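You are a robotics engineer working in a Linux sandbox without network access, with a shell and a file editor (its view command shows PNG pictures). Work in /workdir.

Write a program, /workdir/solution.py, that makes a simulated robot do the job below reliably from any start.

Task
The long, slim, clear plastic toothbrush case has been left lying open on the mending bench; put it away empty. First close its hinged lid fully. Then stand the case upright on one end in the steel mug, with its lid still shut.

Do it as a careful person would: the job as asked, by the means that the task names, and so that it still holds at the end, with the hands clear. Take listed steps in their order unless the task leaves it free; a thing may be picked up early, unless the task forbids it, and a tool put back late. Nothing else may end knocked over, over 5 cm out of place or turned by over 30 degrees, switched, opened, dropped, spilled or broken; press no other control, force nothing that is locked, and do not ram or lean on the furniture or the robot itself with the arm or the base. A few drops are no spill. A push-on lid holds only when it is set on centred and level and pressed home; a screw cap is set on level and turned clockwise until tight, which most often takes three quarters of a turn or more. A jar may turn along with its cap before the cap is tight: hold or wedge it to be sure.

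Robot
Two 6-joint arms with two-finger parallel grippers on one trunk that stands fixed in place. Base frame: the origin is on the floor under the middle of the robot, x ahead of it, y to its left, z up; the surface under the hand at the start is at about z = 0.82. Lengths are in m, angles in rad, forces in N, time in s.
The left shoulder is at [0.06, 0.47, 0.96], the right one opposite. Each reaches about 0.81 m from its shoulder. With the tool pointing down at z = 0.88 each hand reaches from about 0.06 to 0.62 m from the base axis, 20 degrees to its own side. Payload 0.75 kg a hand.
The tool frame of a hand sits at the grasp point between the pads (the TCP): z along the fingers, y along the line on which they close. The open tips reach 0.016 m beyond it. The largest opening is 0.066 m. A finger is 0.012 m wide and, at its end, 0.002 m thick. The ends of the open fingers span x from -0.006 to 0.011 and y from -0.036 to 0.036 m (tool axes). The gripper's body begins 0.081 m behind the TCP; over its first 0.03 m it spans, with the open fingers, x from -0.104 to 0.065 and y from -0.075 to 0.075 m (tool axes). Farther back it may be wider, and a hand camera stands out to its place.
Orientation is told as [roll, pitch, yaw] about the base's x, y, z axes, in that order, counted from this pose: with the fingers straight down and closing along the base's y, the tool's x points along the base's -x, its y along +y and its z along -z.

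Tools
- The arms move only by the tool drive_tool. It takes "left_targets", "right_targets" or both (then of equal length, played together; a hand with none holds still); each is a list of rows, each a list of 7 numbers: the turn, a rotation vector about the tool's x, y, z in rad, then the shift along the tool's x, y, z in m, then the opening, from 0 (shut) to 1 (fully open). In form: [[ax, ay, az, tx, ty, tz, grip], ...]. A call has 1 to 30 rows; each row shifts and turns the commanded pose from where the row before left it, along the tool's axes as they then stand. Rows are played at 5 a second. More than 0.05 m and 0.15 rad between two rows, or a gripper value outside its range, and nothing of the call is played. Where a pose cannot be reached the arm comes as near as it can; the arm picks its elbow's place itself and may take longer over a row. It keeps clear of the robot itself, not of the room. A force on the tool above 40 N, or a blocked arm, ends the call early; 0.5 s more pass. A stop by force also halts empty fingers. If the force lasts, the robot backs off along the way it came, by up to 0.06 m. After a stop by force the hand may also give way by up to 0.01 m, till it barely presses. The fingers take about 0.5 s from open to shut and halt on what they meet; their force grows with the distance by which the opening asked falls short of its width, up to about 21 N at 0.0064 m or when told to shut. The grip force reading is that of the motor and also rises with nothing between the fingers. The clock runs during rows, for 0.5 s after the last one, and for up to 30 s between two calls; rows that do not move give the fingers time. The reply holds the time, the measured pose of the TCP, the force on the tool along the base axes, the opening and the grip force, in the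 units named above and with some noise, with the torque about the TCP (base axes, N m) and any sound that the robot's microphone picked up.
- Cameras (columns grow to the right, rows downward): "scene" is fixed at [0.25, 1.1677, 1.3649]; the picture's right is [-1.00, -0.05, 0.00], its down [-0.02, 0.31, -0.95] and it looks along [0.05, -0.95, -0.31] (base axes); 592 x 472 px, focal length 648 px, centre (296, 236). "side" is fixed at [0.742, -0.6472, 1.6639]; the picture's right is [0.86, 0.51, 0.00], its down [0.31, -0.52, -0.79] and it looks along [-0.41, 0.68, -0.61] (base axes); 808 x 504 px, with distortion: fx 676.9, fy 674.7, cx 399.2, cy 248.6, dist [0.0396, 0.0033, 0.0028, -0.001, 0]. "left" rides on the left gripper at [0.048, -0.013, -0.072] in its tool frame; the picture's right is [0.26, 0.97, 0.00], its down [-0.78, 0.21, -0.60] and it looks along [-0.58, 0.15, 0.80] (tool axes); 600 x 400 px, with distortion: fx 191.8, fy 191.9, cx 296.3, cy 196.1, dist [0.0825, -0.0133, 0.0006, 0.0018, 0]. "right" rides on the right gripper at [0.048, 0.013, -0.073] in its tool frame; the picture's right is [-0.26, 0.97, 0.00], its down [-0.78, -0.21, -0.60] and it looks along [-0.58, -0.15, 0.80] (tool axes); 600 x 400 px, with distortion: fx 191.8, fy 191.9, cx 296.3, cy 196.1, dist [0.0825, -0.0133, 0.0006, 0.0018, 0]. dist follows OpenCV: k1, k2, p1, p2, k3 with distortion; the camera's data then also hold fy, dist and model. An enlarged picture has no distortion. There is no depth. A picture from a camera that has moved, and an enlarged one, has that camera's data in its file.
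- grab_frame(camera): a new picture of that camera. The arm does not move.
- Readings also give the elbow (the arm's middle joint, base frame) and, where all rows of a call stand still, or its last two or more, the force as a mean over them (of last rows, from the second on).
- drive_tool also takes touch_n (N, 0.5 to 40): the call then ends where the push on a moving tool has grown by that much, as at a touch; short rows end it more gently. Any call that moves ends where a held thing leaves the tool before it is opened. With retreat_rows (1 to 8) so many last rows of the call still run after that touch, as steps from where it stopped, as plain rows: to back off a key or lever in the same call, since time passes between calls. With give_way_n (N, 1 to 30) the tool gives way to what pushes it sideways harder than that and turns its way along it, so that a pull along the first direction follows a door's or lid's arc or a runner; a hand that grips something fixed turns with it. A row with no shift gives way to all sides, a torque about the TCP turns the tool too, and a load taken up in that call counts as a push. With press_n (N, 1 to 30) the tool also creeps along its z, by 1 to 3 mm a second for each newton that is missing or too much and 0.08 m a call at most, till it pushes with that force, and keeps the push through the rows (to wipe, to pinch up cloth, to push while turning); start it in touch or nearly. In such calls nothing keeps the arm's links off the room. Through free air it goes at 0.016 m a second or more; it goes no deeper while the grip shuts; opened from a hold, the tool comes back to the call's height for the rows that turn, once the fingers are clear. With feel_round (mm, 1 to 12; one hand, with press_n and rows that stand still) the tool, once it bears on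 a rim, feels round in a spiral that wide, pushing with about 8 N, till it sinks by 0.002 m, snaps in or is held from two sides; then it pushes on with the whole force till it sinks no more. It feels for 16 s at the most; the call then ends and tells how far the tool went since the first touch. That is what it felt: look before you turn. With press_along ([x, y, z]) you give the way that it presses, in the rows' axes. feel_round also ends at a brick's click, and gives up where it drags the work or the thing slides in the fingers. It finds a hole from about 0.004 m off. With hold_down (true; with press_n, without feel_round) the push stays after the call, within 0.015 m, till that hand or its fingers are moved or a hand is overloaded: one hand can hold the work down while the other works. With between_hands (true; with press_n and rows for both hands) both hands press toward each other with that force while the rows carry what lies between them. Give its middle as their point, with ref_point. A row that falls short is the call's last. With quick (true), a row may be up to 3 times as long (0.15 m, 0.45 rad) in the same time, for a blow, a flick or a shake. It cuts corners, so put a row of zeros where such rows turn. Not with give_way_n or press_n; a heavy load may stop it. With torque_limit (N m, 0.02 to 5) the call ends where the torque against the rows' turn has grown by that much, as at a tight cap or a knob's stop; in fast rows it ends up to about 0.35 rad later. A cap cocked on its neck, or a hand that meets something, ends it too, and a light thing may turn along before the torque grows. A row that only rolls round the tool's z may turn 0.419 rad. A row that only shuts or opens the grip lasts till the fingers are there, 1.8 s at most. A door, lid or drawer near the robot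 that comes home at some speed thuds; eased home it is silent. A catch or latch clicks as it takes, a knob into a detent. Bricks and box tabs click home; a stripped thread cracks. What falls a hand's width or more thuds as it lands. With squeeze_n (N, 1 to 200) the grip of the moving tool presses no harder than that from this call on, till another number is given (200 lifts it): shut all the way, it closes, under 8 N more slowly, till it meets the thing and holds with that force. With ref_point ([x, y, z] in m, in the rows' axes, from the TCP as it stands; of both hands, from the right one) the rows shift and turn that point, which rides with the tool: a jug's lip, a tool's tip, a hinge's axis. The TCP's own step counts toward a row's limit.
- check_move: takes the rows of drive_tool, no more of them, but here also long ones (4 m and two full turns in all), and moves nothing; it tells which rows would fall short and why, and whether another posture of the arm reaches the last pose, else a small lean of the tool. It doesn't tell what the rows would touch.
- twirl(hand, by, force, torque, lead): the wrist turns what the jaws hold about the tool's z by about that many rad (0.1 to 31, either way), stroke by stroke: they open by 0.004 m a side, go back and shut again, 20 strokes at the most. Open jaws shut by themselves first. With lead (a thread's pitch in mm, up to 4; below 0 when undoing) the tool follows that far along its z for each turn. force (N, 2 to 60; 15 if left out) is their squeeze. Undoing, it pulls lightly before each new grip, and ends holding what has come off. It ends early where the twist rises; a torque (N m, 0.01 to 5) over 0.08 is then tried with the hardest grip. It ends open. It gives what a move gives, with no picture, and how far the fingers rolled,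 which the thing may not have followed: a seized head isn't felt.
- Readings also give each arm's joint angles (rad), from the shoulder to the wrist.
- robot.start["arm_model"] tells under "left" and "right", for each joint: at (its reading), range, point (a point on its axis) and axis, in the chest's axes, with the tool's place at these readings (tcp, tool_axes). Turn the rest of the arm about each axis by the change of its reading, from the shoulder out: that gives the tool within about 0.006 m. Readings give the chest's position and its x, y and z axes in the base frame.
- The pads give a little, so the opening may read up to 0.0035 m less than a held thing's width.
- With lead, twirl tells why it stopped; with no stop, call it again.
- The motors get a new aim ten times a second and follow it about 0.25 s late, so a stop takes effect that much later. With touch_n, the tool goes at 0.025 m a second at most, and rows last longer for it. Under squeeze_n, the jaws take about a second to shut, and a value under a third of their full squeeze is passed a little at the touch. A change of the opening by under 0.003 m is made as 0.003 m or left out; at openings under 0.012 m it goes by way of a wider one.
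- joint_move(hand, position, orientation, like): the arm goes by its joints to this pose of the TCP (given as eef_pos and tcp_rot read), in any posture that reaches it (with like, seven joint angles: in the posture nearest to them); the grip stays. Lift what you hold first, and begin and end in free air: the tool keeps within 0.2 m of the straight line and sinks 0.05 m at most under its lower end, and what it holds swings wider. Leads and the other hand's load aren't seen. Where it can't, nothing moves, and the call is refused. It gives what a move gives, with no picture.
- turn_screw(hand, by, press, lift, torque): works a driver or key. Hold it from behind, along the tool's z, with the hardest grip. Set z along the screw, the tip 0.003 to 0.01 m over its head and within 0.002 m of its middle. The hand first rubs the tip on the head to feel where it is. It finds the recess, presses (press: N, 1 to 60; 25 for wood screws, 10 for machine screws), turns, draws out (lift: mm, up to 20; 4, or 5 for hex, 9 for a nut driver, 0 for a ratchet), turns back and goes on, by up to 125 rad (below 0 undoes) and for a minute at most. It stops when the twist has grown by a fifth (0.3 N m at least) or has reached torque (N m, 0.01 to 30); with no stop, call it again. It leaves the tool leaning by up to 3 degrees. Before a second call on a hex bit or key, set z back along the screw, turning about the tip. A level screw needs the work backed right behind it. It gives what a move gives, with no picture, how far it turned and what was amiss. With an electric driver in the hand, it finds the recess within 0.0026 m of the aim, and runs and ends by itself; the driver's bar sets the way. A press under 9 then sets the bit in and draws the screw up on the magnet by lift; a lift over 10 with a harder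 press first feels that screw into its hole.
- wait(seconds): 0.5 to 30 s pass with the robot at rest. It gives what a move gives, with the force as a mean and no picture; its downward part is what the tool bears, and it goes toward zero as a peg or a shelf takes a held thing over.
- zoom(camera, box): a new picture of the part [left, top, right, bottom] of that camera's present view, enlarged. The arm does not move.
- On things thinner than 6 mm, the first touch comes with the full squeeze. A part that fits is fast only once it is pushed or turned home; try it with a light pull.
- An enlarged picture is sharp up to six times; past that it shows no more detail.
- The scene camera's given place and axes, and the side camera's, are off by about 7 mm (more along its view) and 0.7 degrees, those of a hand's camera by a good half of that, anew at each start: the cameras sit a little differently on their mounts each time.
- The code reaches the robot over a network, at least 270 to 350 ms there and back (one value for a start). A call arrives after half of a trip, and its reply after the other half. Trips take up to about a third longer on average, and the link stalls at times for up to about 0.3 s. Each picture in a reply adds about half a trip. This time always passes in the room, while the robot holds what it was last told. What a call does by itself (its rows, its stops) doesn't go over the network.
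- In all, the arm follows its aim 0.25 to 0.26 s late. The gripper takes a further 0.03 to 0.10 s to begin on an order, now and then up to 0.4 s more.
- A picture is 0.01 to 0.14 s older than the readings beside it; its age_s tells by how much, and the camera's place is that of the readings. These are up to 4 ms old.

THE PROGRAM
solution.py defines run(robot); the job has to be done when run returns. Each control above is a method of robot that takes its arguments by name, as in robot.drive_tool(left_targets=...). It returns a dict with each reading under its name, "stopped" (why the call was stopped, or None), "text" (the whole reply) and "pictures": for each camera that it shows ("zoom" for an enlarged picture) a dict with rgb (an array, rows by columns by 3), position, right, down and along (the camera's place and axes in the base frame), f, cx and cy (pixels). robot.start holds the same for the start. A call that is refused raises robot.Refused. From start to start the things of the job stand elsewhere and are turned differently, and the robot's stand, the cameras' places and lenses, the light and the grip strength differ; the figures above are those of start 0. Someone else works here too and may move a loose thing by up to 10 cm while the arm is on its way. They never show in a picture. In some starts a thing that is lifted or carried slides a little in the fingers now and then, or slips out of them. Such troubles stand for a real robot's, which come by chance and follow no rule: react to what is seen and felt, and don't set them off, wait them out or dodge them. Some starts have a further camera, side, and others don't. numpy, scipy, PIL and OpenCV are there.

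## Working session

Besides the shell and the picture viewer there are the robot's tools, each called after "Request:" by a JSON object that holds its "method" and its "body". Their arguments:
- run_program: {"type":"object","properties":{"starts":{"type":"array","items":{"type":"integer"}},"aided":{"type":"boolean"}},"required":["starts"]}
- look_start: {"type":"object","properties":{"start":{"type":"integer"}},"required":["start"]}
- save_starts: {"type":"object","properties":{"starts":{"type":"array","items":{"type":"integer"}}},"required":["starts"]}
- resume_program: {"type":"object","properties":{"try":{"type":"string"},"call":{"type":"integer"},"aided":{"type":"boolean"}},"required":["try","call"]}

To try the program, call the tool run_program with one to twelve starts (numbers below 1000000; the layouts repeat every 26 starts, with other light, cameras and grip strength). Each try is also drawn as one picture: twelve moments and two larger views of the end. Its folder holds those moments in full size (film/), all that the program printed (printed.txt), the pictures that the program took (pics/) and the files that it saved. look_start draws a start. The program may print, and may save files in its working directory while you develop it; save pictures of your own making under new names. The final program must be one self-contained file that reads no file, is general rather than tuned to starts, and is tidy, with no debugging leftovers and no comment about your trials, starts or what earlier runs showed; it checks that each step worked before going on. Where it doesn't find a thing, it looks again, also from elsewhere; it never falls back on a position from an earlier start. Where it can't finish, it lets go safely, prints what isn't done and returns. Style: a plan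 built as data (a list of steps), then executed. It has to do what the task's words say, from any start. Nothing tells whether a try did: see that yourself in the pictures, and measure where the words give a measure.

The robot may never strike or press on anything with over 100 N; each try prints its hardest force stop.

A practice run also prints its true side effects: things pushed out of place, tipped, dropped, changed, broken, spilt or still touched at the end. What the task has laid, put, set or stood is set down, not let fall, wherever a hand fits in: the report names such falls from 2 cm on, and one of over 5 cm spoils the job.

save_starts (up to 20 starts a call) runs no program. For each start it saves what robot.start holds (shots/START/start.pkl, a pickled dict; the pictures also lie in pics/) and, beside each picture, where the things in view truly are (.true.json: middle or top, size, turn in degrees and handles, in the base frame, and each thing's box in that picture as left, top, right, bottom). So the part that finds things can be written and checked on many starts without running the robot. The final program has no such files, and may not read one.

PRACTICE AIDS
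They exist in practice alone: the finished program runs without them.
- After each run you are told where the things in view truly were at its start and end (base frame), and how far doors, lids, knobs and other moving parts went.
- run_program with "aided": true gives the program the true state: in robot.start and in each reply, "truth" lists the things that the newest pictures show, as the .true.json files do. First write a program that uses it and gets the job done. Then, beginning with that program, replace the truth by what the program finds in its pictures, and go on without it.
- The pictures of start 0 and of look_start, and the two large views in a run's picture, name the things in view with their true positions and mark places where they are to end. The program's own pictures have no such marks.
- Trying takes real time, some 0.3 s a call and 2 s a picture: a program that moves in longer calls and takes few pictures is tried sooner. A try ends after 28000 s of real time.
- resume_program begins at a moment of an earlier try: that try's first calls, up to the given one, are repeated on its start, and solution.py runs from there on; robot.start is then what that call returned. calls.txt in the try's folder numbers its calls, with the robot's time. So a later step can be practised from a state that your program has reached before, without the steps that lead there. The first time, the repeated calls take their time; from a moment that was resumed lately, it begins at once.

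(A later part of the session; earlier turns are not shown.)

```bash
cd /workdir; cat src/c_see.py
```

```text
# ---------------------------------------------------------------- pictures

def grid(*axes):
    return np.array(list(product(*axes)), float)


def blur(image, sigma):
    return cv2.GaussianBlur(image.astype(np.float32), (0, 0), sigma)


def ramp(value, low, high):
    return np.clip((value - low) / (high - low), 0, 1)


CELL = 0.003
XS, YS = np.arange(0.12, 0.75, CELL), np.arange(-0.85, 0.85, CELL)


def convolve(image, kernel):
    return cv2.filter2D(np.float32(image), -1, np.float32(kernel), borderType=cv2.BORDER_CONSTANT)


class View:
    """A picture, freed of distortion, with its camera and what each pixel says about the wood.

    Its tint is a mix of the colour channels in which the wood's grain cancels,
    so that clear plastic stands out as a step above the bench's level.
    """

    def __init__(self, picture, arm=None):
        self.camera, self.arm = camera_of(picture), arm
        self.focal, self.centre = picture["f"], np.array([picture["cx"], picture["cy"]])
        rgb, seen = picture["rgb"], np.full(picture["rgb"].shape[:2], 255, np.uint8)
        if picture.get("dist") is not None:
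            lens = np.array([[self.focal, 0, self.centre[0]], [0, picture["fy"], self.centre[1]], [0, 0, 1]])
            plain = np.array([[self.focal, 0, self.centre[0]], [0, self.focal, self.centre[1]], [0, 0, 1]])
            rgb, seen = (cv2.undistort(image, lens, np.array(picture["dist"]), None, plain) for image in (rgb, seen))
        for side in (-1, 1) if arm else ():
            finger = np.vstack([grid((-0.006, 0.006), (0.001, 0.003), [TIP]),
                                grid((-0.012, 0.024), (0.001, 0.05), [-0.058])]) + [0, arm.opening / 2, 0]
            outline = cv2.convexHull(self.project(arm.pose.place(finger * [1, side, 1])).astype(np.int32))
            cv2.fillConvexPoly(seen, outline, 0)
        self.seen = cv2.erode(seen, np.ones((3, 3), np.uint8)) == 255
        self.logs = red, green, blue = np.moveaxis(np.log(blur(rgb, 0.8) + 8), -1, 0)
        tint, sure = self.against_wood(self.on_bench() & (red - blue > 0.2) & (red > np.log(60)))
        light, warmth = (np.median(image[sure]) if sure.any() else 9.0 for image in (green, red - blue))
        self.tint = np.float32(np.minimum(tint, 0.7))
        self.wood = np.float32((1 - ramp(tint, 0.04, 0.09)) * self.seen)
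        self.clear = np.float32(ramp(tint, 0.04, 0.09) * ramp(green - light, -1.3, -0.9) * self.seen)
        self.bare = self.wood * (red - blue > 0.55 * warmth)
        self.litter = self.seen & (np.maximum(green, blue) - red > 0.35)

    def on_bench(self):
        rows, columns = np.indices(self.seen.shape)
        rays = np.dstack([columns - self.centre[0], rows - self.centre[1], np.full(rows.shape, self.focal)])
        rays = rays @ self.camera.R.T
        ahead = self.camera.p[0] + rays[..., 0] * (TABLE - self.camera.p[2]) / np.minimum(rays[..., 2], -1e-3)
        return self.seen & (ahead > 0.28) & (ahead < 0.6) & (rays[..., 2] < 0)

    def against_wood(self, wood):
        """The grain-free mix, less its level on the wood round about; and the pixels that are surely wood."""
        red, green, blue = self.logs
        if wood.sum() < 500:
            return np.ones_like(red), np.zeros_like(wood)
        tint = green - red / 0.65
        wood = wood & (tint < np.percentile(tint[wood], 40) + 0.12)
        inner = cv2.erode(wood.astype(np.uint8), np.ones((9, 9), np.uint8)) > 0
        if inner.sum() > 500:
            grain_red, grain_green = ((channel - blur(channel, 3))[inner] for channel in (red, green))
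            tint = green - red / np.clip(grain_red @ grain_green / (grain_green @ grain_green), 0.5, 0.8)
        level = usual = np.percentile(tint[wood], 45)
        for slack in (0.07, 0.05, 0.04):
            weight = np.float32(self.seen & (np.abs(tint - level + 0.04) < slack + 0.04) & (red - blue > 0.15))
            sums = [cv2.resize(blur(cv2.resize(image, None, fx=0.25, fy=0.25, interpolation=cv2.INTER_AREA), 6),
                               red.shape[::-1]) for image in (weight * (tint - usual), weight)]
            level = usual + sums[0] / (sums[1] + 0.01)
        return tint - level, wood

    def project(self, points):
        local = (points - self.camera.p) @ self.camera.R
        return self.centre + self.focal * local[..., :2] / np.maximum(local[..., 2:], 0.005)

    def sample(self, image, pixels):
        return ndimage.map_coordinates(image, np.moveaxis(pixels[..., ::-1], -1, 0), np.float32, order=1)

    def from_above(self, images, z, xs=XS, ys=YS):
        """The images as they fall on a level grid at height z."""
        pixels = self.project(np.stack(np.broadcast_arrays(xs[:, None], ys, z), -1))
        return [self.sample(image, pixels) for image in images]

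    def pixels_across(self, length, point):
        return length * self.focal / norm(point - self.camera.p)


# ---------------------------------------------------------------- outlines

def silhouette(view, frames, shapes):
    """Points on the outline of some convex shapes: their shape, their place on it and the outward normal."""
    corners = [view.project(frame.place(shape)).astype(np.float32) for frame, shape in zip(frames, shapes)]
    hulls = [cv2.convexHull(pixels, returnPoints=False)[:, 0] for pixels in corners]
    found = []
    for part, (shape, pixels, hull) in enumerate(zip(shapes, corners, hulls)):
        for a, b in zip(hull, np.roll(hull, -1)):
            run = pixels[b] - pixels[a]
            count = int(min(norm(run) / 2.5, norm(shape[b] - shape[a]) / 0.004) + 0.7)
            for share in (np.arange(count) + 0.5) / max(count, 1):
                found.append([part, *(shape[a] + share * (shape[b] - shape[a])), *(run[::-1] * [1, -1] / norm(run))])
    found = np.array(found).reshape(-1, 6)
    parts, points, normals = found[:, 0].astype(int), found[:, 1:4], found[:, 4:]
    beyond = view.project(Pose.stack(frames)[parts].place(points[:, None])[:, 0]) + 3 * normals
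    outer = [all(cv2.pointPolygonTest(pixels[hull], pixel.tolist(), False) < 0 for pixels, hull in zip(corners, hulls))
             for pixel in beyond]
    return parts[outer], points[outer], normals[outer]


def nearest_steps(view, pixels, normals, reach):
    """How far out along each normal the tint steps down to bare wood, and how clearly it does."""
    offsets = np.arange(-reach - 4, reach + 4.1, 0.5)
    lines = pixels[:, None] + offsets[:, None] * normals[:, None]
    tint, seen, clear = (view.sample(image, lines) for image in (view.tint, view.seen, view.clear))
    fall = tint[:, 6:-10] - tint[:, 10:-6]
    peak = fall >= ndimage.maximum_filter1d(fall, 5, axis=1)
    bare = 1 - ramp(np.minimum(tint[:, 13:-3], tint[:, 16:]), 0.05, 0.25)
    worth = ramp(fall, 0.01, 0.06) * peak * bare * seen[:, 12:-4] * clear[:, 5:-11]
    best = (worth * (1 - 0.4 * (offsets[8:-8] / reach) ** 2)).argmax(1)
    return offsets[8:-8][best], worth[np.arange(len(best)), best]


def fit_outline(view, frames_of, shapes, start, spread, reach):
    """Move a model onto the outline of the clear plastic. Gives the share of outline that agrees, and its numbers."""
    start, spread = np.asarray(start, float), np.asarray(spread, float)
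    change = np.zeros(len(start))

    def pixels_of(change):
        frames = Pose.stack(frames_of(start + change * spread))[part]
        return view.project(frames.place(points[:, None])[:, 0])

    reach = np.clip(reach, 4, 30)
    for reach in (reach, 0.7 * reach + 1, 0.3 * reach + 2, 3, None):
        part, points, normals = silhouette(view, frames_of(start + change * spread), shapes)
        if len(part) < 8:
            return 0.0, start
        pixels = pixels_of(change)
        offsets, worth = nearest_steps(view, pixels, normals, reach or 1.5)
        if reach is None or worth.sum() < 4:
            break
        goal, softness = (normals * pixels).sum(1) + offsets, max(1.0, reach / 5)
        for _ in range(4):
            misses = (normals * pixels_of(change)).sum(1) - goal
            slopes = np.column_stack([(normals * pixels_of(change + 0.01 * unit)).sum(1) - goal - misses
                                      for unit in np.eye(len(start))]) / 0.01
            weights = 0.4 * worth / (softness ** 2 + misses ** 2)
            change = change - np.linalg.solve(slopes.T * weights @ slopes + np.eye(len(start)),
                                              slopes.T * weights @ misses + change)
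    shown = view.sample(view.seen, pixels + 4 * normals) * view.sample(view.seen, pixels - 4 * normals) > 0.9
    outside = np.max([view.sample(view.wood, pixels + out * normals) for out in (3, 5)], 0)
    inside = view.sample(view.wood, pixels - 2.5 * normals)
    votes = np.sqrt(worth) * (0.3 + 0.7 * outside) - 2 * inside
    return votes[shown].sum() / max(shown.sum(), 0.35 * len(part)) - 0.004 * change @ change, start + change * spread


# ---------------------------------------------------------------- the case

def rounded_box(height):
    quarter = np.array([[LENGTH / 2, WIDTH / 2 - 0.005], [LENGTH / 2 - 0.0015, WIDTH / 2 - 0.0015],
                        [LENGTH / 2 - 0.005, WIDTH / 2]])
    return np.array([[*(corner * signs), z] for corner in quarter for signs in grid((-1, 1), (-1, 1))
                     for z in (0, height)])


@dataclass(frozen=True)
class Case:
    """The case on the bench. Its frame lies under the middle of its lower part, with the hinge towards +y.

    The lower part is the tray, or the lid if the case has tipped over; the other part is the flap.
    """

    x: float
    y: float
    yaw: float
    opening: float
    bottom: float = TRAY
    z: float = TABLE
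    roll: float = 0.0
    pitch: float = 0.0

    @property
    def flap(self):
        return TRAY + LID - self.bottom

    @property
    def frame(self):
        return Pose([self.x, self.y, self.z], rz(self.yaw))

    def at(self, frame):
        return replace(self, x=frame.p[0], y=frame.p[1], z=frame.p[2], yaw=np.arctan2(frame.R[1, 0], frame.R[0, 0]))

    def parts(self):
        """The frames of the lower part and the flap, as they appear to a camera that is read slightly askew."""
        lower = self.frame @ Pose(R=rx(self.roll) @ ry(self.pitch))
        return [lower, lower @ Pose([0, WIDTH / 2, self.bottom], rx(-self.opening)) @ Pose([0, -WIDTH / 2, 0])]


def fit_case(view, guess, slack, hinge=0.0):
    """The case near a guess that may be off by `slack` metres and, in its hinge, by `hinge` radians."""
    names = ("x", "y", "yaw", "opening", "z", "roll", "pitch")
    guess = replace(guess, pitch=0.0)
    away = norm((guess.frame.p - view.camera.p)[:2])

    def case_of(numbers):
        return replace(guess, **dict(zip(names, numbers)))

    agreement, numbers = fit_outline(
        view, lambda numbers: case_of(numbers).parts(), [rounded_box(guess.bottom), rounded_box(guess.flap)],
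        [getattr(guess, name) for name in names], [slack, slack, 6 * slack, hinge, 0.004 + 0.03 * away, 0.04, 0.04],
        view.pixels_across(slack, guess.frame.p))
    return agreement, case_of(numbers)


def streaks(view, count):
    """The likeliest places and directions of a long clear thing with wood on both sides."""
    clear, wood = view.from_above([view.clear, view.wood], TABLE + 0.018)
    scores, yaws = [], np.arange(0, 180, 7.5) * DEG
    for yaw in yaws:
        along, across = np.tensordot(rz(-yaw)[:2, :2], np.mgrid[-45:46, -45:46] * CELL, 1)

        def mean(image, middle, half):
            patch = (np.abs(along - middle[0]) < half[0]) & (np.abs(across - middle[1]) < half[1])
            return convolve(image, patch / patch.sum())

        left, right = (np.maximum(mean(wood, (0, side * 0.031), (0.08, 0.004)) * 0.9,
                                  mean(wood, (0, side * 0.05), (0.08, 0.005))) for side in (-1, 1))
        ends = sum(mean(wood, (side * 0.12, 0), (0.008, 0.014)) for side in (-1, 1))
        core = mean(clear, (0, 0), (0.088, 0.012)) + 0.2 * mean(clear, (0, 0), (0.097, 0.024))
        scores.append(core ** 4 * (np.minimum(left, right) + 0.2 * (left + right) + 0.3 * ends))
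    best, found = np.max(scores, 0) * ((XS > 0.22) & (XS < 0.62))[:, None], []
    for _ in range(count):
        i, j = np.unravel_index(best.argmax(), best.shape)
        if best[i, j] < 0.15:
            break
        found.append((XS[i], YS[j], yaws[np.argmax([score[i, j] for score in scores])]))
        best[np.hypot(XS[:, None] - XS[i], YS - YS[j]) < 0.05] = 0
    return found


POSTURES = [Case(0, 0, 0, 110 * DEG), Case(0, 0, 0, 55 * DEG), Case(0, 0, 0, 0.0),
            Case(0, 0, 0, 110 * DEG, LID, TABLE + 0.005, -15 * DEG), Case(0, 0, 0, 55 * DEG, LID)]


def find_case(view, expected, postures=POSTURES):
    """The case that agrees best with a picture, in the expected posture unless another is clearly better."""
    fits, places = [(-1.0, expected)], streaks(view, 2)
    for tried, surprise in (([expected], 0.0), (postures, 0.17)):
        for (x, y, yaw), posture, end in product(places, tried, (0, np.pi)):
            guess = replace(posture, x=x, y=y, yaw=yaw + end)
            middle = np.mean([part.p for part in guess.parts()], 0)
            guess = replace(guess, x=2 * x - middle[0], y=2 * y - middle[1])
            agreement, case = fit_case(view, guess, 0.02, min(posture.opening, 12 * DEG))
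            turned = np.cos(case.yaw - expected.yaw) < 0 and expected.opening < FOLDED
            fits.append((agreement - surprise - 0.1 * turned, case))
        if max(fit[0] for fit in fits) > 0.75:
            break
    return max(fits, key=lambda fit: fit[0])


def fit_held(view, tool, grip):
    """Where the tool really is in the frame of the shut case that it holds, if it was thought to be at `grip`."""

    def slid(numbers):
        return Pose(grip.p + numbers[:3], turn(numbers[3:]) @ grip.R)

    fits = [fit_outline(view, lambda numbers: [tool @ slid(numbers).inverse()], [rounded_box(TRAY + LID)],
                        [0, 0, 0, 0, swing, 0], [0.012, 0.002, 0.005, 0.03, 0.1, 0.03], 25)
            for swing in (0, -0.15, 0.15, -0.3, 0.3)]
    agreement, numbers = max(fits, key=lambda fit: fit[0] - 0.3 * abs(fit[1][4]))
    return agreement, slid(numbers)


def bare_bench(views, case):
    """A test of whether points lie on bare wood, the place of the case included."""
    bare, litter = np.max([view.from_above([view.bare, view.litter], TABLE) for view in views], 0) > 0.5
    cells = case.frame.inverse().place(np.stack(np.broadcast_arrays(XS[:, None], YS, case.z), -1))
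    bare |= (np.abs(cells[..., 0]) < LENGTH / 2 + 0.03) & (np.abs(cells[..., 1]) < 0.06) & (XS[:, None] > 0.3)
    free = ndimage.binary_closing(bare, iterations=2) & ~ndimage.binary_dilation(litter, iterations=5)

    def share(points):
        cells = (points[..., :2].reshape(-1, 2) - [XS[0], YS[0]]) / CELL
        return ndimage.map_coordinates(free, cells.T, float, order=0).mean()

    return share


# ---------------------------------------------------------------- the mug

RIM = TABLE + MUG_HEIGHT


def rims(view, z, xs=XS, ys=YS):
    """For each cell of a level grid, how well the edges round it line up to the mug's rim."""
    cell = xs[1] - xs[0]
    seen, *colours = view.from_above([view.seen, *view.logs], z, xs, ys)
    seen = cv2.erode(seen, np.ones((5, 5))) > 0.9
    slopes = [np.gradient(blur(colour, max(0.5, 0.0007 / cell))) for colour in colours]
    edges = np.mean([(along + 1j * across) ** 2 for along, across in slopes], 0)
    edges *= seen / (np.abs(edges) + (33 * cell) ** 2)
    steps = np.arange(-int(0.04 / cell), int(0.04 / cell) + 1) * cell
    offsets = steps[:, None] + 1j * steps
    ring = np.exp(-0.5 * ((np.abs(offsets) - MUG_RADIUS + 0.001) / max(0.0012, 0.6 * cell)) ** 2)
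    ring /= ring.sum()
    radial = ring * np.exp(2j * np.angle(offsets))
    return (convolve(edges.real, radial.real) + convolve(edges.imag, radial.imag)) / np.maximum(convolve(seen, ring), 0.7)


def find_mug(views):
    """Where most cameras see a rim, and by how much that place leads the next."""
    votes = sum(blur(ndimage.maximum_filter(ramp(rims(view, RIM), 0.25, 0.7), 13 if view.arm else 9), 2) for view in views)
    votes *= ((XS > 0.25) & (XS < 0.62))[:, None]
    i, j = np.unravel_index(votes.argmax(), votes.shape)
    return votes[i, j] - votes[np.hypot(XS[:, None] - XS[i], YS - YS[j]) > 0.06].max(), np.array([XS[i], YS[j], RIM])


def fit_rim(view, guess, slack):
    """The middle of the rim, within `slack` metres of a guess, and how clearly it shows."""
    xs, ys = (middle + np.arange(-slack - 0.04, slack + 0.04, 0.001) for middle in guess[:2])
    fits = []
    for z in RIM + np.arange(-0.016, 0.017, 0.004):
        score = rims(view, z, xs, ys)[40:-40, 40:-40]
        i, j = np.unravel_index(score.argmax(), score.shape)
        fits.append((score[i, j] - 200 * (z - RIM) ** 2, np.array([xs[40 + i], ys[40 + j], z])))
    return max(fits, key=lambda fit: fit[0])


def rises_from_mug(views, rim):
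    """Whether no camera sees bare wood where the case would stand out of the mug, upright or leaning."""
    leans = np.vstack([UP, UP + 0.25 * rz(np.arange(0, 360, 45) * DEG)[:, :, 0]])
    columns = leans[:, None] * np.linspace(0.02, 0.09, 8)[:, None] + 0.05 * (leans[:, None] - UP)
    wood = []
    for view in views:
        clarity, seen = fit_rim(view, rim, 0.04)
        if clarity > 0.45:
            wood.append(view.sample(view.bare, view.project(seen + columns)).mean(1))
    return bool(wood) and np.max(wood, 0).min() < 0.3


def lies_apart(view, rim):
    """Whether the shut case shows on the bench, other than in line with the mug."""
    agreement, case = find_case(view, POSTURES[2], postures=[])
    sight = np.linspace(view.camera.p, case.frame.p, 100)
    return agreement > 0.7 and norm(sight[:, :2] - rim[:2]).min() > 0.05
```

```bash
cd /workdir; cat src/d_plan.py
```

```text
# ---------------------------------------------------------------- motions, told in the frame of the case

Hold = namedtuple("Hold", "pitch flip shift")
HOLDS = [Hold(pitch * DEG, flip, shift) for pitch, flip, shift in product(range(-40, 41, 10), (0, np.pi), (0, -0.04, 0.04))]
LEAD, LIFT, HOVER, PRONGS = 0.015, 0.03, 0.035, 0.010


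def reach_for(point, hold, roll=0.0):
    """The pose that brings the fingertips to a point."""
    R = rx(roll * DEG) @ ry(hold.pitch) @ rz(hold.flip) @ TOOL_DOWN
    return Pose(np.add(point, [hold.shift, 0, 0]) - TIP * R[:, 2], R)


def backed(pose, distance):
    return pose + -distance * pose.R[:, 2]


def on_flap(case, hold, lean, along, off, lead=0.0, roll=None):
    """Fingertips `along` the flap and `off` its inner side, while it leans forward by `lean` degrees."""
    point = [0, WIDTH / 2 - lead, case.bottom] + rx(lean * DEG) @ [0, off, along]
    return reach_for(point, hold, lean if roll is None else roll)


def lean_of(case):
    return 90 - (case.opening - case.roll * (case.roll < -8 * DEG)) / DEG


def pinching(case, hold):
    """Down from above the standing flap until the fingers are astride it."""
    roll = np.clip(lean_of(case) + 10, -10, 30)
    astride = on_flap(case, hold, (lean_of(case) + roll) / 2, 0.016, case.flap / 2, roll=roll)
    return [backed(astride, distance) for distance in (0.055, 0.027, 0.013, 0)]


def folding(case, hold):
    """Roll about the hinge. Drawing the case forward meanwhile keeps its lower part flat."""
    first = np.clip(lean_of(case) + 10, -10, 30)
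    return [on_flap(case, hold, first + share * (50 - first), 0.016, case.flap / 2, LEAD * share)
            + (0.007 * share - 0.004) * UP for share in np.linspace(0.15, 1, 6)]


def leaving(case, hold):
    """Out from the half-shut flap, and above the case."""
    return [on_flap(case, hold, 48, 0.05, case.flap / 2 + 0.0035, roll=50), reach_for([0, -0.005, 0.09], hold, 30)]


def sweeping(case, hold):
    """With the back of the shut fingers, from behind the flap and along its arc until it is nearly down."""
    first = lean_of(case)
    return [leaving(case, hold)[1], on_flap(case, hold, first - 10, 0.04, case.flap + 0.022, roll=50),
            on_flap(case, hold, first, 0.024, case.flap + 0.018, roll=50)] + [
        on_flap(case, hold, first + share * (86 - first), 0.024, case.flap + 0.003, 0.006 * share, 50 - 20 * share)
        for share in np.linspace(0, 1, 6)]


def pressing(case, hold, along):
    """Down to the flap's free edge with both fingertips, and along its arc until it lies flat."""
    first = min(lean_of(case), 85)
    return [reach_for([0, -0.005, 0.075], hold, 8), on_flap(case, hold, first, along, case.flap + 0.01, roll=8)] + [
        on_flap(case, hold, lean, along, case.flap, roll=8) for lean in (first, 90)]


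def gripping(case, hold):
    """Down from above the shut case until the fingers are astride it."""
    return [backed(reach_for([0, 0, 0.009], hold), distance) for distance in (0.07, 0.04, 0.02, 0)]


def viewing(R, point):
    """With the tool turned like this, the pose from which the camera sees all of a case at this point."""
    return Pose(point - R @ [-0.04, 0, 0.11], R)


def upright(rim, heading, height, aside=0.0, short=0.0):
    """The case's frame with its +x end down, this high over the rim; it may stand aside or short of the mug."""
    R = rz(heading) @ ry(np.pi / 2)
    return Pose(rim + height * UP - R @ [LENGTH / 2, -aside, (TRAY + LID) / 2 - short], R)


def sighting(arm, rim, heading):
    """The upright frame from which the mug shows in the gap between the fingers."""
    return upright(rim, heading, HOVER, -0.03 * np.sign(arm.kin.shoulder[1]), -0.015)


# ---------------------------------------------------------------- planning

FINGERS = np.array([[x, side * y, z] for side in (-1, 1) for x in (-0.01, 0.01)
                    for y, z in ((0.036, TIP), (0.05, -0.015), (0.065, -0.045))])
BODY = np.vstack([grid((-0.03, 0, 0.03), np.linspace(-0.075, 0.075, 5), (-0.081, -0.12)),
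                  grid((-0.104, -0.07, 0.065), (-0.03, 0, 0.03), (-0.081, -0.12)),
                  grid((-0.04, 0.04), (-0.04, 0.04), (-0.16, -0.22))])
OUTLINE = grid(np.linspace(-LENGTH / 2, LENGTH / 2, 9), (-WIDTH / 2, WIDTH / 2), (0, TRAY + LID))
FOOTPRINT = grid(np.linspace(-0.105, 0.105, 22), np.linspace(-0.036, 0.036, 8), [0])


def cheapest(options, complaint):
    options = [option for option in options if np.isfinite(option[0])]
    if not options:
        raise Setback(complaint)
    return min(options, key=lambda option: option[0])[1:]


class Planner:
    """Chooses arms, grips and paths that are in reach and keep clear of the bench and the mug."""

    def __init__(self, arms):
        self.arms, self.rim, self.crest, self.bare = arms, None, RIM, None

    def near_mug(self, points, margin):
        return ((points[..., 2] < self.crest + margin) & (norm(points[..., :2] - self.rim[:2]) < MUG_HANDLE + margin)).any()

    def clear(self, poses, margin=0.01):
        body = poses.place(BODY)
        return (body[..., 2].min() > TABLE + 0.015 and body[..., 0].max() < BACK_LIMIT
                and not self.near_mug(body, margin) and not self.near_mug(poses.place(FINGERS), margin / 2))

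    def effort(self, arm, poses, spare=0.008):
        strain = arm.kin.strain(poses, spare)
        return strain if np.isfinite(strain) and self.clear(poses) else np.inf

    @staticmethod
    def travel(arm, pose):
        return np.abs(arm.kin.inverse(pose) - arm.goal).max()

    def route(self, arm, pose, load=None):
        """A joint path to this pose, arched as much as it takes to pass over things."""
        start, end = arm.goal, arm.kin.inverse(pose)
        share = np.linspace(0, 1, 61)[:, None]
        arch = np.sin(np.pi * share)
        blend = np.clip(1.3 * share - 0.15, 0, 1)
        best = None
        for rise, fold in sorted(product((0, 0.12, 0.25, 0.4, 0.6), (0, 0.3, 0.6)), key=sum):
            path = start + (blend if rise else share) * (end - start) + arch * [0, -rise - fold / 2, fold, 0, 0, 0]
            path = np.clip(path, arm.kin.low - 0.05, arm.kin.high + 0.05)
            poses = arm.kin.forward(path)
            points = poses.place(np.vstack([FINGERS, BODY] + ([] if load is None else [load.place(OUTLINE)])))
            gap = np.minimum(points[..., 2] - TABLE - 0.065, BACK_LIMIT - points[..., 0])
            gap = np.minimum(gap, np.maximum(points[..., 2] - self.crest - 0.02,
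                                             norm(points[..., :2] - self.rim[:2]) - MUG_HANDLE - 0.02)).min(1)
            allowed = np.minimum(0, np.minimum(gap[0] + 0.3 * share[:, 0], gap[-1] + 0.3 * (1 - share[:, 0])))
            breach = (allowed - gap).max()
            if best is None or breach < best[0]:
                best = breach, path
            if breach < 0.003:
                break
        breach, path = best
        if breach > 0.03:
            raise Setback("there is no clear path")
        poses = arm.kin.forward(path)
        swing = Rotation.from_matrix(poses.R[1:] @ np.swapaxes(poses.R[:-1], 1, 2)).magnitude()
        rows = np.r_[0, np.cumsum(np.maximum(norm(np.diff(poses.p, axis=0)) / 0.03, swing / 0.11) + 1e-6)]
        marks = np.linspace(0, rows[-1], int(rows[-1]) + 2)[1:]
        return np.column_stack([np.interp(marks, rows, joint) for joint in path.T])

    def view(self, point, yaw):
        """An arm and a pose to look at what lies at this point, along this direction if it can."""
        options = []
        for arm, twist, pitch, roll in product(self.arms, range(0, 360, 30), (-40, -25, -10, 5), (-30, -15, 0, 15, 30)):
            pose = viewing(rz(yaw + twist * DEG) @ rx(roll * DEG) @ ry(pitch * DEG) @ TOOL_DOWN, point)
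            cost = self.effort(arm, pose) + 3 * abs(np.sin(twist * DEG)) + abs(roll) / 30 + abs(pitch + 10) / 60
            if np.isfinite(cost):
                options.append((cost + 0.15 * self.travel(arm, pose), arm, pose))
        return cheapest(options, "no arm can look there")

    def holds(self, case, motion, spare=0.008):
        """The costs of making a motion with each arm in each hold, the cheapest first."""
        options = []
        for arm, hold in product(self.arms, HOLDS):
            poses = case.frame @ Pose.stack(motion(case, hold))
            cost = self.effort(arm, poses, spare) + (hold.pitch / DEG / 25) ** 2 + 10 * abs(hold.shift)
            if np.isfinite(cost):
                options.append((cost + 0.15 * self.travel(arm, poses[0]), arm, hold))
        return sorted(options, key=lambda option: option[0])

    def headings(self, arm, grip, spare):
        """The costs of the ways to face the mug with the case held in this grip."""
        outward = self.rim - arm.kin.shoulder
        options = []
        for heading in np.arctan2(outward[1], outward[0]) + np.pi + np.arange(-70, 71, 10) * DEG:
            over, down = (upright(self.rim, heading, height) @ grip for height in (HOVER, -MUG_DEPTH - 0.01))
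            poses = Pose.stack([sighting(arm, self.rim, heading) @ grip, over, down, backed(down, 0.08)])
            options.append((self.effort(arm, poses, spare), heading))
        return options

    def backdrops(self, arm, heading, grip):
        """Poses near the mug in which the camera sees the held case's end against bare wood, the best first."""
        options = []
        for aside, short in grid((-0.14, -0.1, -0.05, 0, 0.05, 0.1, 0.14), (0, 0.05, 0.1, 0.15)):
            frame = upright(self.rim, heading, HOVER, aside, short)
            behind = frame.place(grid([0], np.linspace(-0.04, 0.04, 7), np.linspace(-0.06, 0.03, 7)))
            if norm(behind[:, :2] - self.rim[:2]).min() > 0.055:
                cost = self.effort(arm, frame @ grip, 0.004) + 10 * (1 - self.bare(behind)) + 5 * np.hypot(aside, short)
                options.append((cost, frame @ grip))
        return [pose for cost, pose in sorted(options, key=lambda option: option[0]) if np.isfinite(cost)]

    def takers(self):
        """The grips in which some arm can stand the shut case in the mug."""
        options = []
        for arm, pitch, shift in product(self.arms, (10, 20, 30, 40), (-0.022, -0.03)):
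            hold = Hold(-pitch * DEG, 0.0, shift)
            poses = gripping(None, hold)
            cost = min(self.headings(arm, poses[-1], 0.012))[0] + abs(pitch - 30) / 25 + (shift > -0.025) * 0.3
            if np.isfinite(cost):
                options.append((cost, arm, hold, Pose.stack([*poses, poses[-1] + 0.04 * UP])))
        return options

    def taking(self, frame, takers):
        return [(cost + self.effort(arm, frame @ Pose(R=rz(end)) @ poses), arm, hold, end)
                for (cost, arm, hold, poses), end in product(takers, (0, np.pi))]

    def spots(self, case):
        """Frames on bare bench to which the case could be moved, the nearest first."""
        spots = []
        for x, y in grid(np.arange(0.33, 0.56, 0.03), case.y + np.arange(-0.36, 0.37, 0.04)):
            for swing in np.arange(-165, 166, 15) * DEG:
                spots.append((4 * np.hypot(x - case.x, y - case.y) + 0.5 * abs(swing), x, y, swing))
        for cost, x, y, swing in sorted(spots):
            frame = Pose([x, y, case.z], rz(case.yaw + swing))
            room = frame.place(FOOTPRINT)
            if not self.near_mug(room, 0.02) and self.bare(room) > 0.985:
                yield 1.5 + cost, frame

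    def shelf(self, arm, case, grip):
        """The nearest spot on which the arm can lay the case that it holds."""
        for _, spot in self.spots(case):
            if np.isfinite(self.effort(arm, Pose.stack([spot @ grip, spot @ grip + LIFT * UP]), 0.002)):
                return spot
        raise Setback("there is nowhere to lay the case")

    def ferry(self, arm, case, spot, grip):
        """The cost of carrying the case low over the bench to a spot."""
        frames = (case.frame + LIFT * UP).towards(spot + LIFT * UP, 0.03, 0.2)
        if self.near_mug(frames.place(OUTLINE * [1, 2, 1]), -0.01):
            return np.inf
        return self.effort(arm, frames @ grip, 0.004)

    def closing(self, case):
        """The arm and hold for closing the lid, and the spot to which the case must go first, if any."""
        takers, holds, half = self.takers(), [], replace(case, opening=55 * DEG, roll=0.0)
        for cost, arm, hold in self.holds(case, pinching):
            later = [pose + [0, -LEAD, 0] for pose in leaving(half, hold) + sweeping(half, hold)]
            holds.append((cost, arm, hold, pinching(case, hold)[-1], Pose.stack(folding(case, hold) + later)))
        best = (np.inf,)
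        for detour, spot in chain([(0, None)], self.spots(case)):
            if not holds or detour + holds[0][0] > best[0]:
                break
            frame, relay = spot or case.frame, None
            for cost, arm, hold, grip, poses in holds:
                if cost + detour < best[0]:
                    cost += detour + self.effort(arm, frame @ poses)
                    if cost < best[0] and spot:
                        cost += self.ferry(arm, case, spot, grip)
                    if cost < best[0]:
                        if relay is None:
                            shut = frame @ Pose([0, -LEAD, 0])
                            relay = min([3.0] + [option[0] for option in self.taking(shut, takers)])
                        best = min(best, (cost + relay, arm, hold, spot), key=lambda option: option[0])
        return cheapest([best], "no arm can close the lid")

    def relaying(self, case, takers):
        """The arm, hold and spot for moving the shut case to where it can be taken to the mug."""
        holds, best = self.holds(case, gripping), (np.inf,)
        for detour, spot in self.spots(case) if holds and takers else []:
            if detour + holds[0][0] > best[0]:
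                break
            detour += min(option[0] for option in self.taking(spot, takers))
            for cost, arm, hold in holds:
                if cost + detour < best[0]:
                    cost += detour + self.ferry(arm, case, spot, gripping(case, hold)[-1])
                    best = min(best, (cost, arm, hold, spot), key=lambda option: option[0])
        return cheapest([best], "the case cannot be brought within reach of the mug")
```

```bash
cd /workdir; cat src/e_job.py; cat src/x_dev.py
```

```text
# ---------------------------------------------------------------- the job

def outlook(arm, aside=0.3, yaw=30, tilt=33):
    """A pose high over the bench's front edge. The first of them is also where the arm waits."""
    side = np.sign(arm.kin.shoulder[1])
    return Pose([0.21, aside * side, 1.14], rz(-yaw * DEG * side) @ ry(-tilt * DEG) @ TOOL_DOWN)


OUTLOOKS = [(0.45, 0, 33), (0.1, 0, 25), (0.55, -20, 20), (0.25, 0, 45)]


class Job:
    """What is known of the case and the mug, and the steps of the work."""

    def __init__(self, robot):
        self.robot = robot
        self.arms = [Arm(robot, name) for name in ("left", "right")]
        self.planner = Planner(self.arms)
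        self.arm = self.hold = self.grip = self.heading = None
        self.case, self.latched = POSTURES[0], False
        self.dead_ends, self.doubts, self.presses, self.misses = [], 0, 0, 0

    @property
    def holding(self):
        return self.grip is not None and self.arm.opening > 0.025

    # moving and looking

    def go(self, arm, pose, load=None):
        if self.arm not in (None, arm):
            self.park()
        self.arm = arm
        arm.follow(self.planner.route(arm, pose, load))

    def park(self):
        if self.arm:
            self.arm.grip = 0.0
            self.go(self.arm, outlook(self.arm))
        self.arm = None

    def look(self, camera):
        arm = next((arm for arm in self.arms if arm.name == camera), None)
        return View(self.robot.grab_frame(camera=camera)["pictures"][camera], arm)

    def look_round(self):
        return [self.look(camera) for camera in self.robot.start["pictures"]]

    def look_closely(self, point):
        """An enlarged view of a point from the working hand."""
        arm = self.arm
        picture = self.robot.start["pictures"][arm.name]
        local = (point - (arm.pose @ arm.mount).p) @ (arm.pose @ arm.mount).R
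        half, size = np.array([120, 80]), np.array(picture["rgb"].shape[1::-1])
        middle = np.clip([picture["cx"], picture["cy"]] + picture["f"] * local[:2] / local[2], half, size - half)
        box = np.r_[middle - half, middle + half].astype(int).tolist()
        return View(self.robot.zoom(camera=arm.name, box=box)["pictures"]["zoom"], arm)

    def track(self, hinge):
        """Bring the place of the case up to date from the working hand's view."""
        agreement, case = fit_case(self.look(self.arm.name), self.case, 0.014, hinge * DEG)
        if agreement < 0.45 - 0.08 * self.doubts:
            self.doubts += 1
            raise Setback("the case is not where it was")
        self.case = replace(case, opening=max(case.opening, 0.0))

    def approach(self, arm, motion, hinge=0):
        """Make a motion with open fingers, looking at each of its poses and making up for what is seen."""
        arm.grip = 1.0
        self.go(arm, self.case.frame @ motion()[0])
        for stage in range(len(motion())):
            for again in range(3):
                if stage or again:
                    arm.line(self.case.frame @ motion()[stage], step=0.012)
                self.track(hinge)
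                miss = (self.case.frame @ motion()[stage]).inverse() @ arm.pose
                if abs(miss.p[1]) < 0.007 and norm(miss.p) < 0.014:
                    break
        arm.line(self.case.frame @ motion()[-1], step=0.006)

    def sink(self, depths):
        """Lower the hand by these depths in turn. Tells whether it touched, and stops there."""
        arm, top = self.arm, self.arm.target
        for depth in depths:
            arm.line(top + -depth * UP, step=0.006)
            if arm.lag[2] > 0.005:
                return True
        return False

    def squeeze(self, *widths):
        self.arm.set_grip(0)
        if min(abs(self.arm.opening + 0.0015 - width) for width in widths) > 0.004:
            raise Setback("the fingers did not close on the case")

    def ferry(self, spot, grip):
        arm, lift = self.arm, LIFT * UP
        arm.line(arm.target + lift, spot @ grip + lift)
        self.case = self.case.at(spot)
        self.sink(LIFT + np.array([-0.006, 0.001]))

    def let_go(self):
        """Set down what is held, open the fingers a little and draw them back."""
        arm = self.arm
        if self.holding:
            spot = self.planner.shelf(arm, self.case, self.grip)
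            self.go(arm, spot @ self.grip + LIFT * UP, self.grip.inverse())
            self.case = self.case.at(spot)
            self.sink(np.arange(0.01, LIFT + 0.012, 0.005))
        self.grip = None
        if arm and arm.pose.p[2] < RIM + 0.1:
            arm.set_grip(min(arm.opening + 0.016, JAWS))
            arm.line(backed(arm.target, 0.03), backed(arm.target, 0.05) + 0.02 * UP)

    # the steps

    def unfold_arms(self):
        for arm in sorted(self.arms, key=lambda arm: norm(arm.pose.p - outlook(arm).p)):
            arm.jump(outlook(arm))
            arm.set_grip(0)

    def survey(self):
        """Find the case and the mug with all cameras, and from further places if need be."""
        self.park()
        views, fits = self.look_round(), []
        for place, arm in [*product(OUTLOOKS, self.arms), (None, None)]:
            fits += [find_case(view, self.case) for view in views[len(fits):]]
            agreement, case = max(fits, key=lambda fit: fit[0] - sum(norm(fit[1].frame.p - end) < 0.04
                                                                      for end in self.dead_ends))
            lead, rim = find_mug(views)
            if arm is None or agreement > 0.65 and lead > 0.6:
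                break
            arm.line(outlook(arm, *place), step=0.04)
            views.append(self.look(arm.name))
            arm.line(outlook(arm), step=0.04)
        if lead < 0.2:
            raise Setback("the mug is nowhere to be seen")
        self.planner.rim = rim
        if agreement < 0.3:
            raise Setback("the case is nowhere to be seen")
        self.case = replace(self.case, x=case.x, y=case.y, yaw=case.yaw)
        self.planner.bare = bare_bench([view for view in views if view.arm], case)

    def locate(self):
        """Look the case over from near by."""
        for _ in range(3):
            arm, pose = self.planner.view(self.case.frame.p + 0.02 * UP, self.case.yaw)
            arm.grip = 1.0
            self.go(arm, pose)
            agreement, case = find_case(self.look(arm.name), self.case)
            if agreement < 0.4:
                self.dead_ends.append(self.case.frame.p)
                raise Setback("the case is not where it was")
            moved = norm(case.frame.p - self.case.frame.p)
            if self.latched and (case.opening < 40 * DEG or agreement < 0.65):
                case = replace(POSTURES[2], x=case.x, y=case.y, yaw=case.yaw)
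            self.case = case
            if moved < 0.04:
                break
        self.latched = self.latched and not self.case.opening

    def fold(self):
        """Pinch the standing flap and fold it well past the upright."""
        arm, hold, spot = self.planner.closing(self.case)
        self.approach(arm, lambda: pinching(self.case, hold), hinge=4)
        self.squeeze(self.case.flap)
        astride = pinching(self.case, hold)[-1]
        self.case = self.case.at(Pose((arm.pose @ astride.inverse()).p, self.case.frame.R))
        if spot:
            self.ferry(spot, astride)
        arm.line(*(self.case.frame @ pose for pose in folding(self.case, hold)), step=0.006)
        self.case = replace(self.case.at(self.case.frame @ Pose([0, -LEAD, 0])), opening=55 * DEG, roll=0.0)
        arm.set_grip(self.case.flap + 0.015)
        out, above = (self.case.frame @ pose for pose in leaving(self.case, hold))
        arm.line(out, step=0.01)
        arm.grip = 1.0
        arm.line(above, step=0.01)
        self.track(15)
        if self.case.opening > FOLDED:
            raise Setback("the lid did not stay folded")

    def sweep(self):
        """Stroke the flap down on to its catch."""
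        arm, hold = cheapest(self.planner.holds(self.case, sweeping, 0.004), "no arm can reach the lid")
        self.approach(arm, lambda: sweeping(self.case, hold)[:1], hinge=8)
        arm.set_grip(0)
        poses = [self.case.frame @ pose for pose in sweeping(self.case, hold)]
        arm.line(*poses[1:3], step=0.012)
        arm.line(*poses[3:], step=0.004)
        self.case = replace(self.case.at(self.case.frame @ Pose([0, -0.006, 0])), opening=8 * DEG)
        arm.line(arm.target + 0.02 * UP, self.case.frame @ pressing(self.case, hold, 0)[0])
        arm.set_grip(JAWS)
        self.track(8)
        if self.case.opening > LAID:
            raise Setback("the lid did not stay down")

    def press(self):
        """Press the flap's free edge, ever harder, until the catch clicks."""
        along = (0.026, 0.029, 0.023)[self.presses % 3]

        def motion(case, hold):
            return pressing(case, hold, along)

        arm, hold = cheapest(self.planner.holds(self.case, motion, 0.004), "no arm can reach the lid")
        self.approach(arm, lambda: motion(self.case, hold)[:2], hinge=2)
        arm.set_grip(PRONGS)
        arm.heard, self.presses = "", self.presses + 1
        arm.line(*(self.case.frame @ pose for pose in motion(self.case, hold)[2:]), step=0.004)
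        flat, depth = arm.target, 0.0
        while "click" not in arm.heard and arm.force[2] < 34 and depth < min(0.045, arm.lag[2] + 0.012):
            depth += np.clip((36 - arm.force[2]) / 2500, 0.002, 0.006)
            arm.line(flat + -depth * UP, step=0.003)
        self.latched = "click" in arm.heard
        arm.line(flat + 0.002 * UP, backed(flat, 0.03), step=0.012)
        if not self.latched:
            raise Setback("the catch did not click")
        self.case = replace(self.case, opening=0.0, bottom=TRAY)

    def clasp(self, arm, hold):
        self.approach(arm, lambda: gripping(self.case, hold))
        self.squeeze(WIDTH, TRAY + LID)
        seen = self.case.parts()[0].inverse() @ arm.pose
        self.grip = Pose(seen.p * [1, 0, 1], ry(np.arctan2(-seen.R[0, 2], -seen.R[2, 2])) @ rz(hold.flip) @ TOOL_DOWN)

    def relay(self):
        """Move the shut case to where a hand can take it to the mug, unless it lies so already."""
        takers = self.planner.takers()
        if any(np.isfinite(option[0]) for option in self.planner.taking(self.case.frame, takers)):
            return
        arm, hold, spot = self.planner.relaying(self.case, takers)
        self.clasp(arm, hold)
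        self.ferry(spot, gripping(self.case, hold)[-1])
        self.grip = None
        self.let_go()
        self.locate()

    def take(self):
        options = self.planner.taking(self.case.frame, self.planner.takers())
        arm, hold, end = cheapest(options, "no arm can take the case to the mug")
        self.case = replace(self.case, yaw=self.case.yaw + end, roll=0.0)
        self.clasp(arm, hold)
        self.misses = 0
        arm.line(arm.target + 0.04 * UP, step=0.012)

    def recheck_mug(self):
        """See whether the mug has been moved meanwhile."""
        self.misses += 1
        if self.misses > 3:
            raise Setback("the case will not go in, held as it is")
        lead, rim = find_mug(self.look_round())
        if lead > 0.4:
            self.planner.rim = rim

    def face_mug(self):
        options = [(cost + 0.2 * self.planner.travel(self.arm, upright(self.planner.rim, heading, HOVER) @ self.grip), heading)
                   for cost, heading in self.planner.headings(self.arm, self.grip, 0.004)]
        self.heading, = cheapest(options, "the hand cannot stand the case in the mug in this grip")

    def erect(self):
        """Turn the case upright beside the mug and see how it sits in the fingers."""
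        arm = self.arm
        self.face_mug()
        for pose in self.planner.backdrops(arm, self.heading, self.grip)[:9:3]:
            self.go(arm, pose, self.grip.inverse())
            end = (arm.pose @ self.grip.inverse() @ Pose([LENGTH / 2 - 0.01, 0, TRAY])).p
            agreement, grip = fit_held(self.look_closely(end), arm.pose, self.grip)
            if agreement > 0.5:
                self.grip = grip
                break
        self.face_mug()

    def spot_rim(self, slack):
        clarity, rim = fit_rim(self.look_closely(self.planner.rim), self.planner.rim, slack)
        if clarity < 0.36:
            self.draw_out()
            raise Setback("the mug is not where it was")
        self.planner.rim = rim

    def draw_out(self):
        """Raise the case straight up, until its lower end is well over the rim."""
        end = (self.arm.target @ self.grip.inverse() @ Pose([LENGTH / 2, 0, 0])).p
        self.arm.line(self.arm.target + max(0.0, RIM + HOVER - end[2]) * UP, step=0.012)

    def aim(self):
        """Bring the case's lower end over the middle of the mug."""
        arm, planner = self.arm, self.planner
        self.go(arm, sighting(arm, planner.rim, self.heading) @ self.grip, self.grip.inverse())
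        self.spot_rim(0.04)
        for height in (0.025, 0.012, 0.012, 0.012):
            arm.line(upright(planner.rim, self.heading, height) @ self.grip, step=0.012)
            self.spot_rim(0.015)
            miss = (upright(planner.rim, self.heading, height) @ self.grip).p - arm.pose.p
            if height < 0.02 and norm(miss[:2]) < 0.003:
                break

    def lower(self):
        """Lower the case to the mug's floor. How the rim seems to drift on the way tells the true vertical."""
        arm, planner = self.arm, self.planner
        high, first = arm.pose.p[2], planner.rim
        arm.line(upright(first, self.heading, 0.008) @ self.grip, step=0.006)
        if not self.sink([0.012, 0.018, 0.024, 0.03, 0.038, 0.05, 0.066]):
            self.spot_rim(0.015)
            askew = np.clip(np.cross(UP, planner.rim - first) / (high - arm.pose.p[2]), -0.09, 0.09)
            arm.line(Pose(planner.rim, turn(askew)) @ upright(np.zeros(3), self.heading, -0.064) @ self.grip, step=0.006)
            if self.sink(np.arange(0.008, 0.05, 0.005)):
                return
        self.draw_out()
        raise Setback("the case did not reach the mug's floor")

    def release(self):
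        arm, self.grip = self.arm, None
        self.planner.crest = TABLE + LENGTH + 0.01
        arm.set_grip(0.042)
        arm.set_grip(JAWS)
        arm.line(backed(arm.target, 0.03), backed(arm.target, 0.08), step=0.012)

    def check(self):
        """With the hands clear, see that the case rises from the mug and that it lies nowhere else."""
        views = [self.look(self.arm.name)] if self.arm else []
        self.park()
        views += self.look_round()
        if not rises_from_mug(views, self.planner.rim) or any(lies_apart(view, self.planner.rim) for view in views):
            self.planner.crest = RIM
            raise Setback("the case is not in the mug")


Step = namedtuple("Step", "name action purpose resume resume_holding due", defaults=[None, lambda job: True])
PLAN = [
    Step("unfold", Job.unfold_arms, "clear the cameras' view", "unfold"),
    Step("survey", Job.survey, "find the case and the mug", "survey"),
    Step("locate", Job.locate, "look the case over", "survey"),
    Step("fold", Job.fold, "fold the lid forward", "locate", due=lambda job: job.case.opening > FOLDED),
    Step("sweep", Job.sweep, "lay the lid down", "locate", due=lambda job: job.case.opening > LAID),
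    Step("press", Job.press, "press the lid home", "locate", due=lambda job: not job.latched),
    Step("relay", Job.relay, "bring the case within reach of the mug", "locate"),
    Step("take", Job.take, "take the case", "locate"),
    Step("recheck", Job.recheck_mug, "see where the mug is now", "survey"),
    Step("erect", Job.erect, "turn the case upright", "check"),
    Step("aim", Job.aim, "bring the case over the mug", "check", "recheck"),
    Step("lower", Job.lower, "lower the case into the mug", "check", "recheck"),
    Step("release", Job.release, "let go of the case", "check"),
    Step("check", Job.check, "see that the case stands in the mug", "survey"),
]
MAX_SETBACKS = 14


def run(robot):
    job, names = Job(robot), [step.name for step in PLAN]
    index = setbacks = 0
    while index < len(PLAN):
        step = PLAN[index]
        try:
            if step.due(job):
                step.action(job)
            index += 1
        except (Setback, robot.Refused) as setback:
            print(f"{step.name}: {setback}")
            setbacks += 1
            if job.holding and step.resume_holding and setbacks < MAX_SETBACKS:
                index = names.index(step.resume_holding)
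                continue
            with suppress(Setback, robot.Refused):
                job.let_go()
            if setbacks == MAX_SETBACKS:
                print("Not done: " + "; ".join(step.purpose for step in PLAN[index:]) + ".")
                return
            index = names.index(step.resume)
    print("Done: the case is shut and stands in the mug.")


import pickle, time, traceback
np.set_printoptions(precision=4, suppress=True, linewidth=200)
class DEV:
    T = {}; log = []; out = open('trace.txt', 'w'); step = ''; job = None
def upd(r):
    for t in r.get('truth') or []: DEV.T[t['name']] = t
def say(*a): DEV.out.write(' '.join(map(str, a)) + '\n'); DEV.out.flush()
I = lambda v: '[' + ' '.join('%.0f' % x for x in v) + ']'
def show(c): return '%.3f %.3f z%+.0f y%.0f op%.0f b%d r%.0f p%.0f'%(c.x,c.y,1000*(c.z-TABLE),wrap(c.yaw)/DEG,c.opening/DEG,c.bottom*1000,c.roll/DEG,c.pitch/DEG)
def state():
    c = DEV.T.get('toothbrush travel case'); l = DEV.T.get('travel case lid'); m = DEV.T.get('steel mug')
    return '| %s y%s t%s lid %s mug %s' % (I(1000 * np.array(c['centre'])), c.get('yaw'), c.get('tilt'), l and l['now'], m and I(1000 * (m['centre'][:2] + 0.023 * rz(m['yaw'] * DEG)[:2, 0]))) if c else ''
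_follow = Arm.follow
def follow(s, path, **k):
    try: _follow(s, path, **k)
    finally:
        r = s.reading; upd(r)
        extra = [x for x in r['text'].split('\n') if not x.startswith(('left', 'right', 'time', 'chest')) or 'reach' in x]
        say('  ', r['time'], s.name[0], len(path), I(1000 * s.pose.p), 'lag', I(1000 * s.lag), 'F', I(s.force), 'w', s.opening, state(), extra or '')
Arm.follow = follow
class Spy:
    def __init__(s, robot): s.r = robot
    def __getattr__(s, k): return getattr(s.r, k)
    def keep(s, q, cam, key):
        upd(q); j = DEV.job; a = [a for a in j.arms if a.name == cam]
        DEV.log.append(dict(tag=DEV.step, cam=cam, zoom=key == 'zoom', pic=q['pictures'][key], T=dict(DEV.T), reading={k: v for k, v in (a[0].reading if a else {}).items() if k not in ('pictures', 'truth')},
                            case=vars(j.case).copy(), rim=j.planner.rim, grip=j.grip and (j.grip.p, j.grip.R)))
        return q
    def grab_frame(s, camera): return s.keep(s.r.grab_frame(camera=camera), camera, camera)
    def zoom(s, camera, box): return s.keep(s.r.zoom(camera=camera, box=box), camera, 'zoom')
def spy(name, text):
    f = globals()[name]
    def g(*a, **k):
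        t = time.process_time(); r = f(*a, **k); say(' #%d' % (len(DEV.log) - 1), name, text(r, *a), '%.1fs' % (time.process_time() - t)); return r
    globals()[name] = g
spy('find_case', lambda r, *a: '%.2f %s' % (r[0], show(r[1])))
spy('rises_from_mug', lambda r, *a: r)
spy('find_mug', lambda r, *a: '%.2f %s' % r)
spy('fit_rim', lambda r, *a: '%.2f %s' % r)
spy('fit_held', lambda r, v, t, g: '%.2f end moved %s' % (r[0], I(1000 * ((g @ r[1].inverse()).place(np.array([[.097, 0, .0165]]))[0] - [.097, 0, .0165]))))
_track = Job.track
def track(s, hinge):
    global fit_case
    f = fit_case
    def g(*a): r = f(*a); say(' #%d' % (len(DEV.log) - 1), 'track %.2f' % r[0], show(r[1])); return r
    fit_case = g
    try: _track(s, hinge)
    finally: fit_case = f
Job.track = track
def wrapped(step):
    def action(job):
        DEV.step, DEV.job = step.name, job; say(step.name.upper())
        try: step.action(job)
        except Setback as e: say('SETBACK', e); raise
    return step._replace(action=action)
PLAN = [wrapped(step) for step in PLAN]
_run = run
def run(robot):
    upd(robot.start)
    try: _run(Spy(robot))
    except Exception: print(traceback.format_exc()[-1200:])
    finally: pickle.dump(DEV.log, open('log.pkl', 'wb'))
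```

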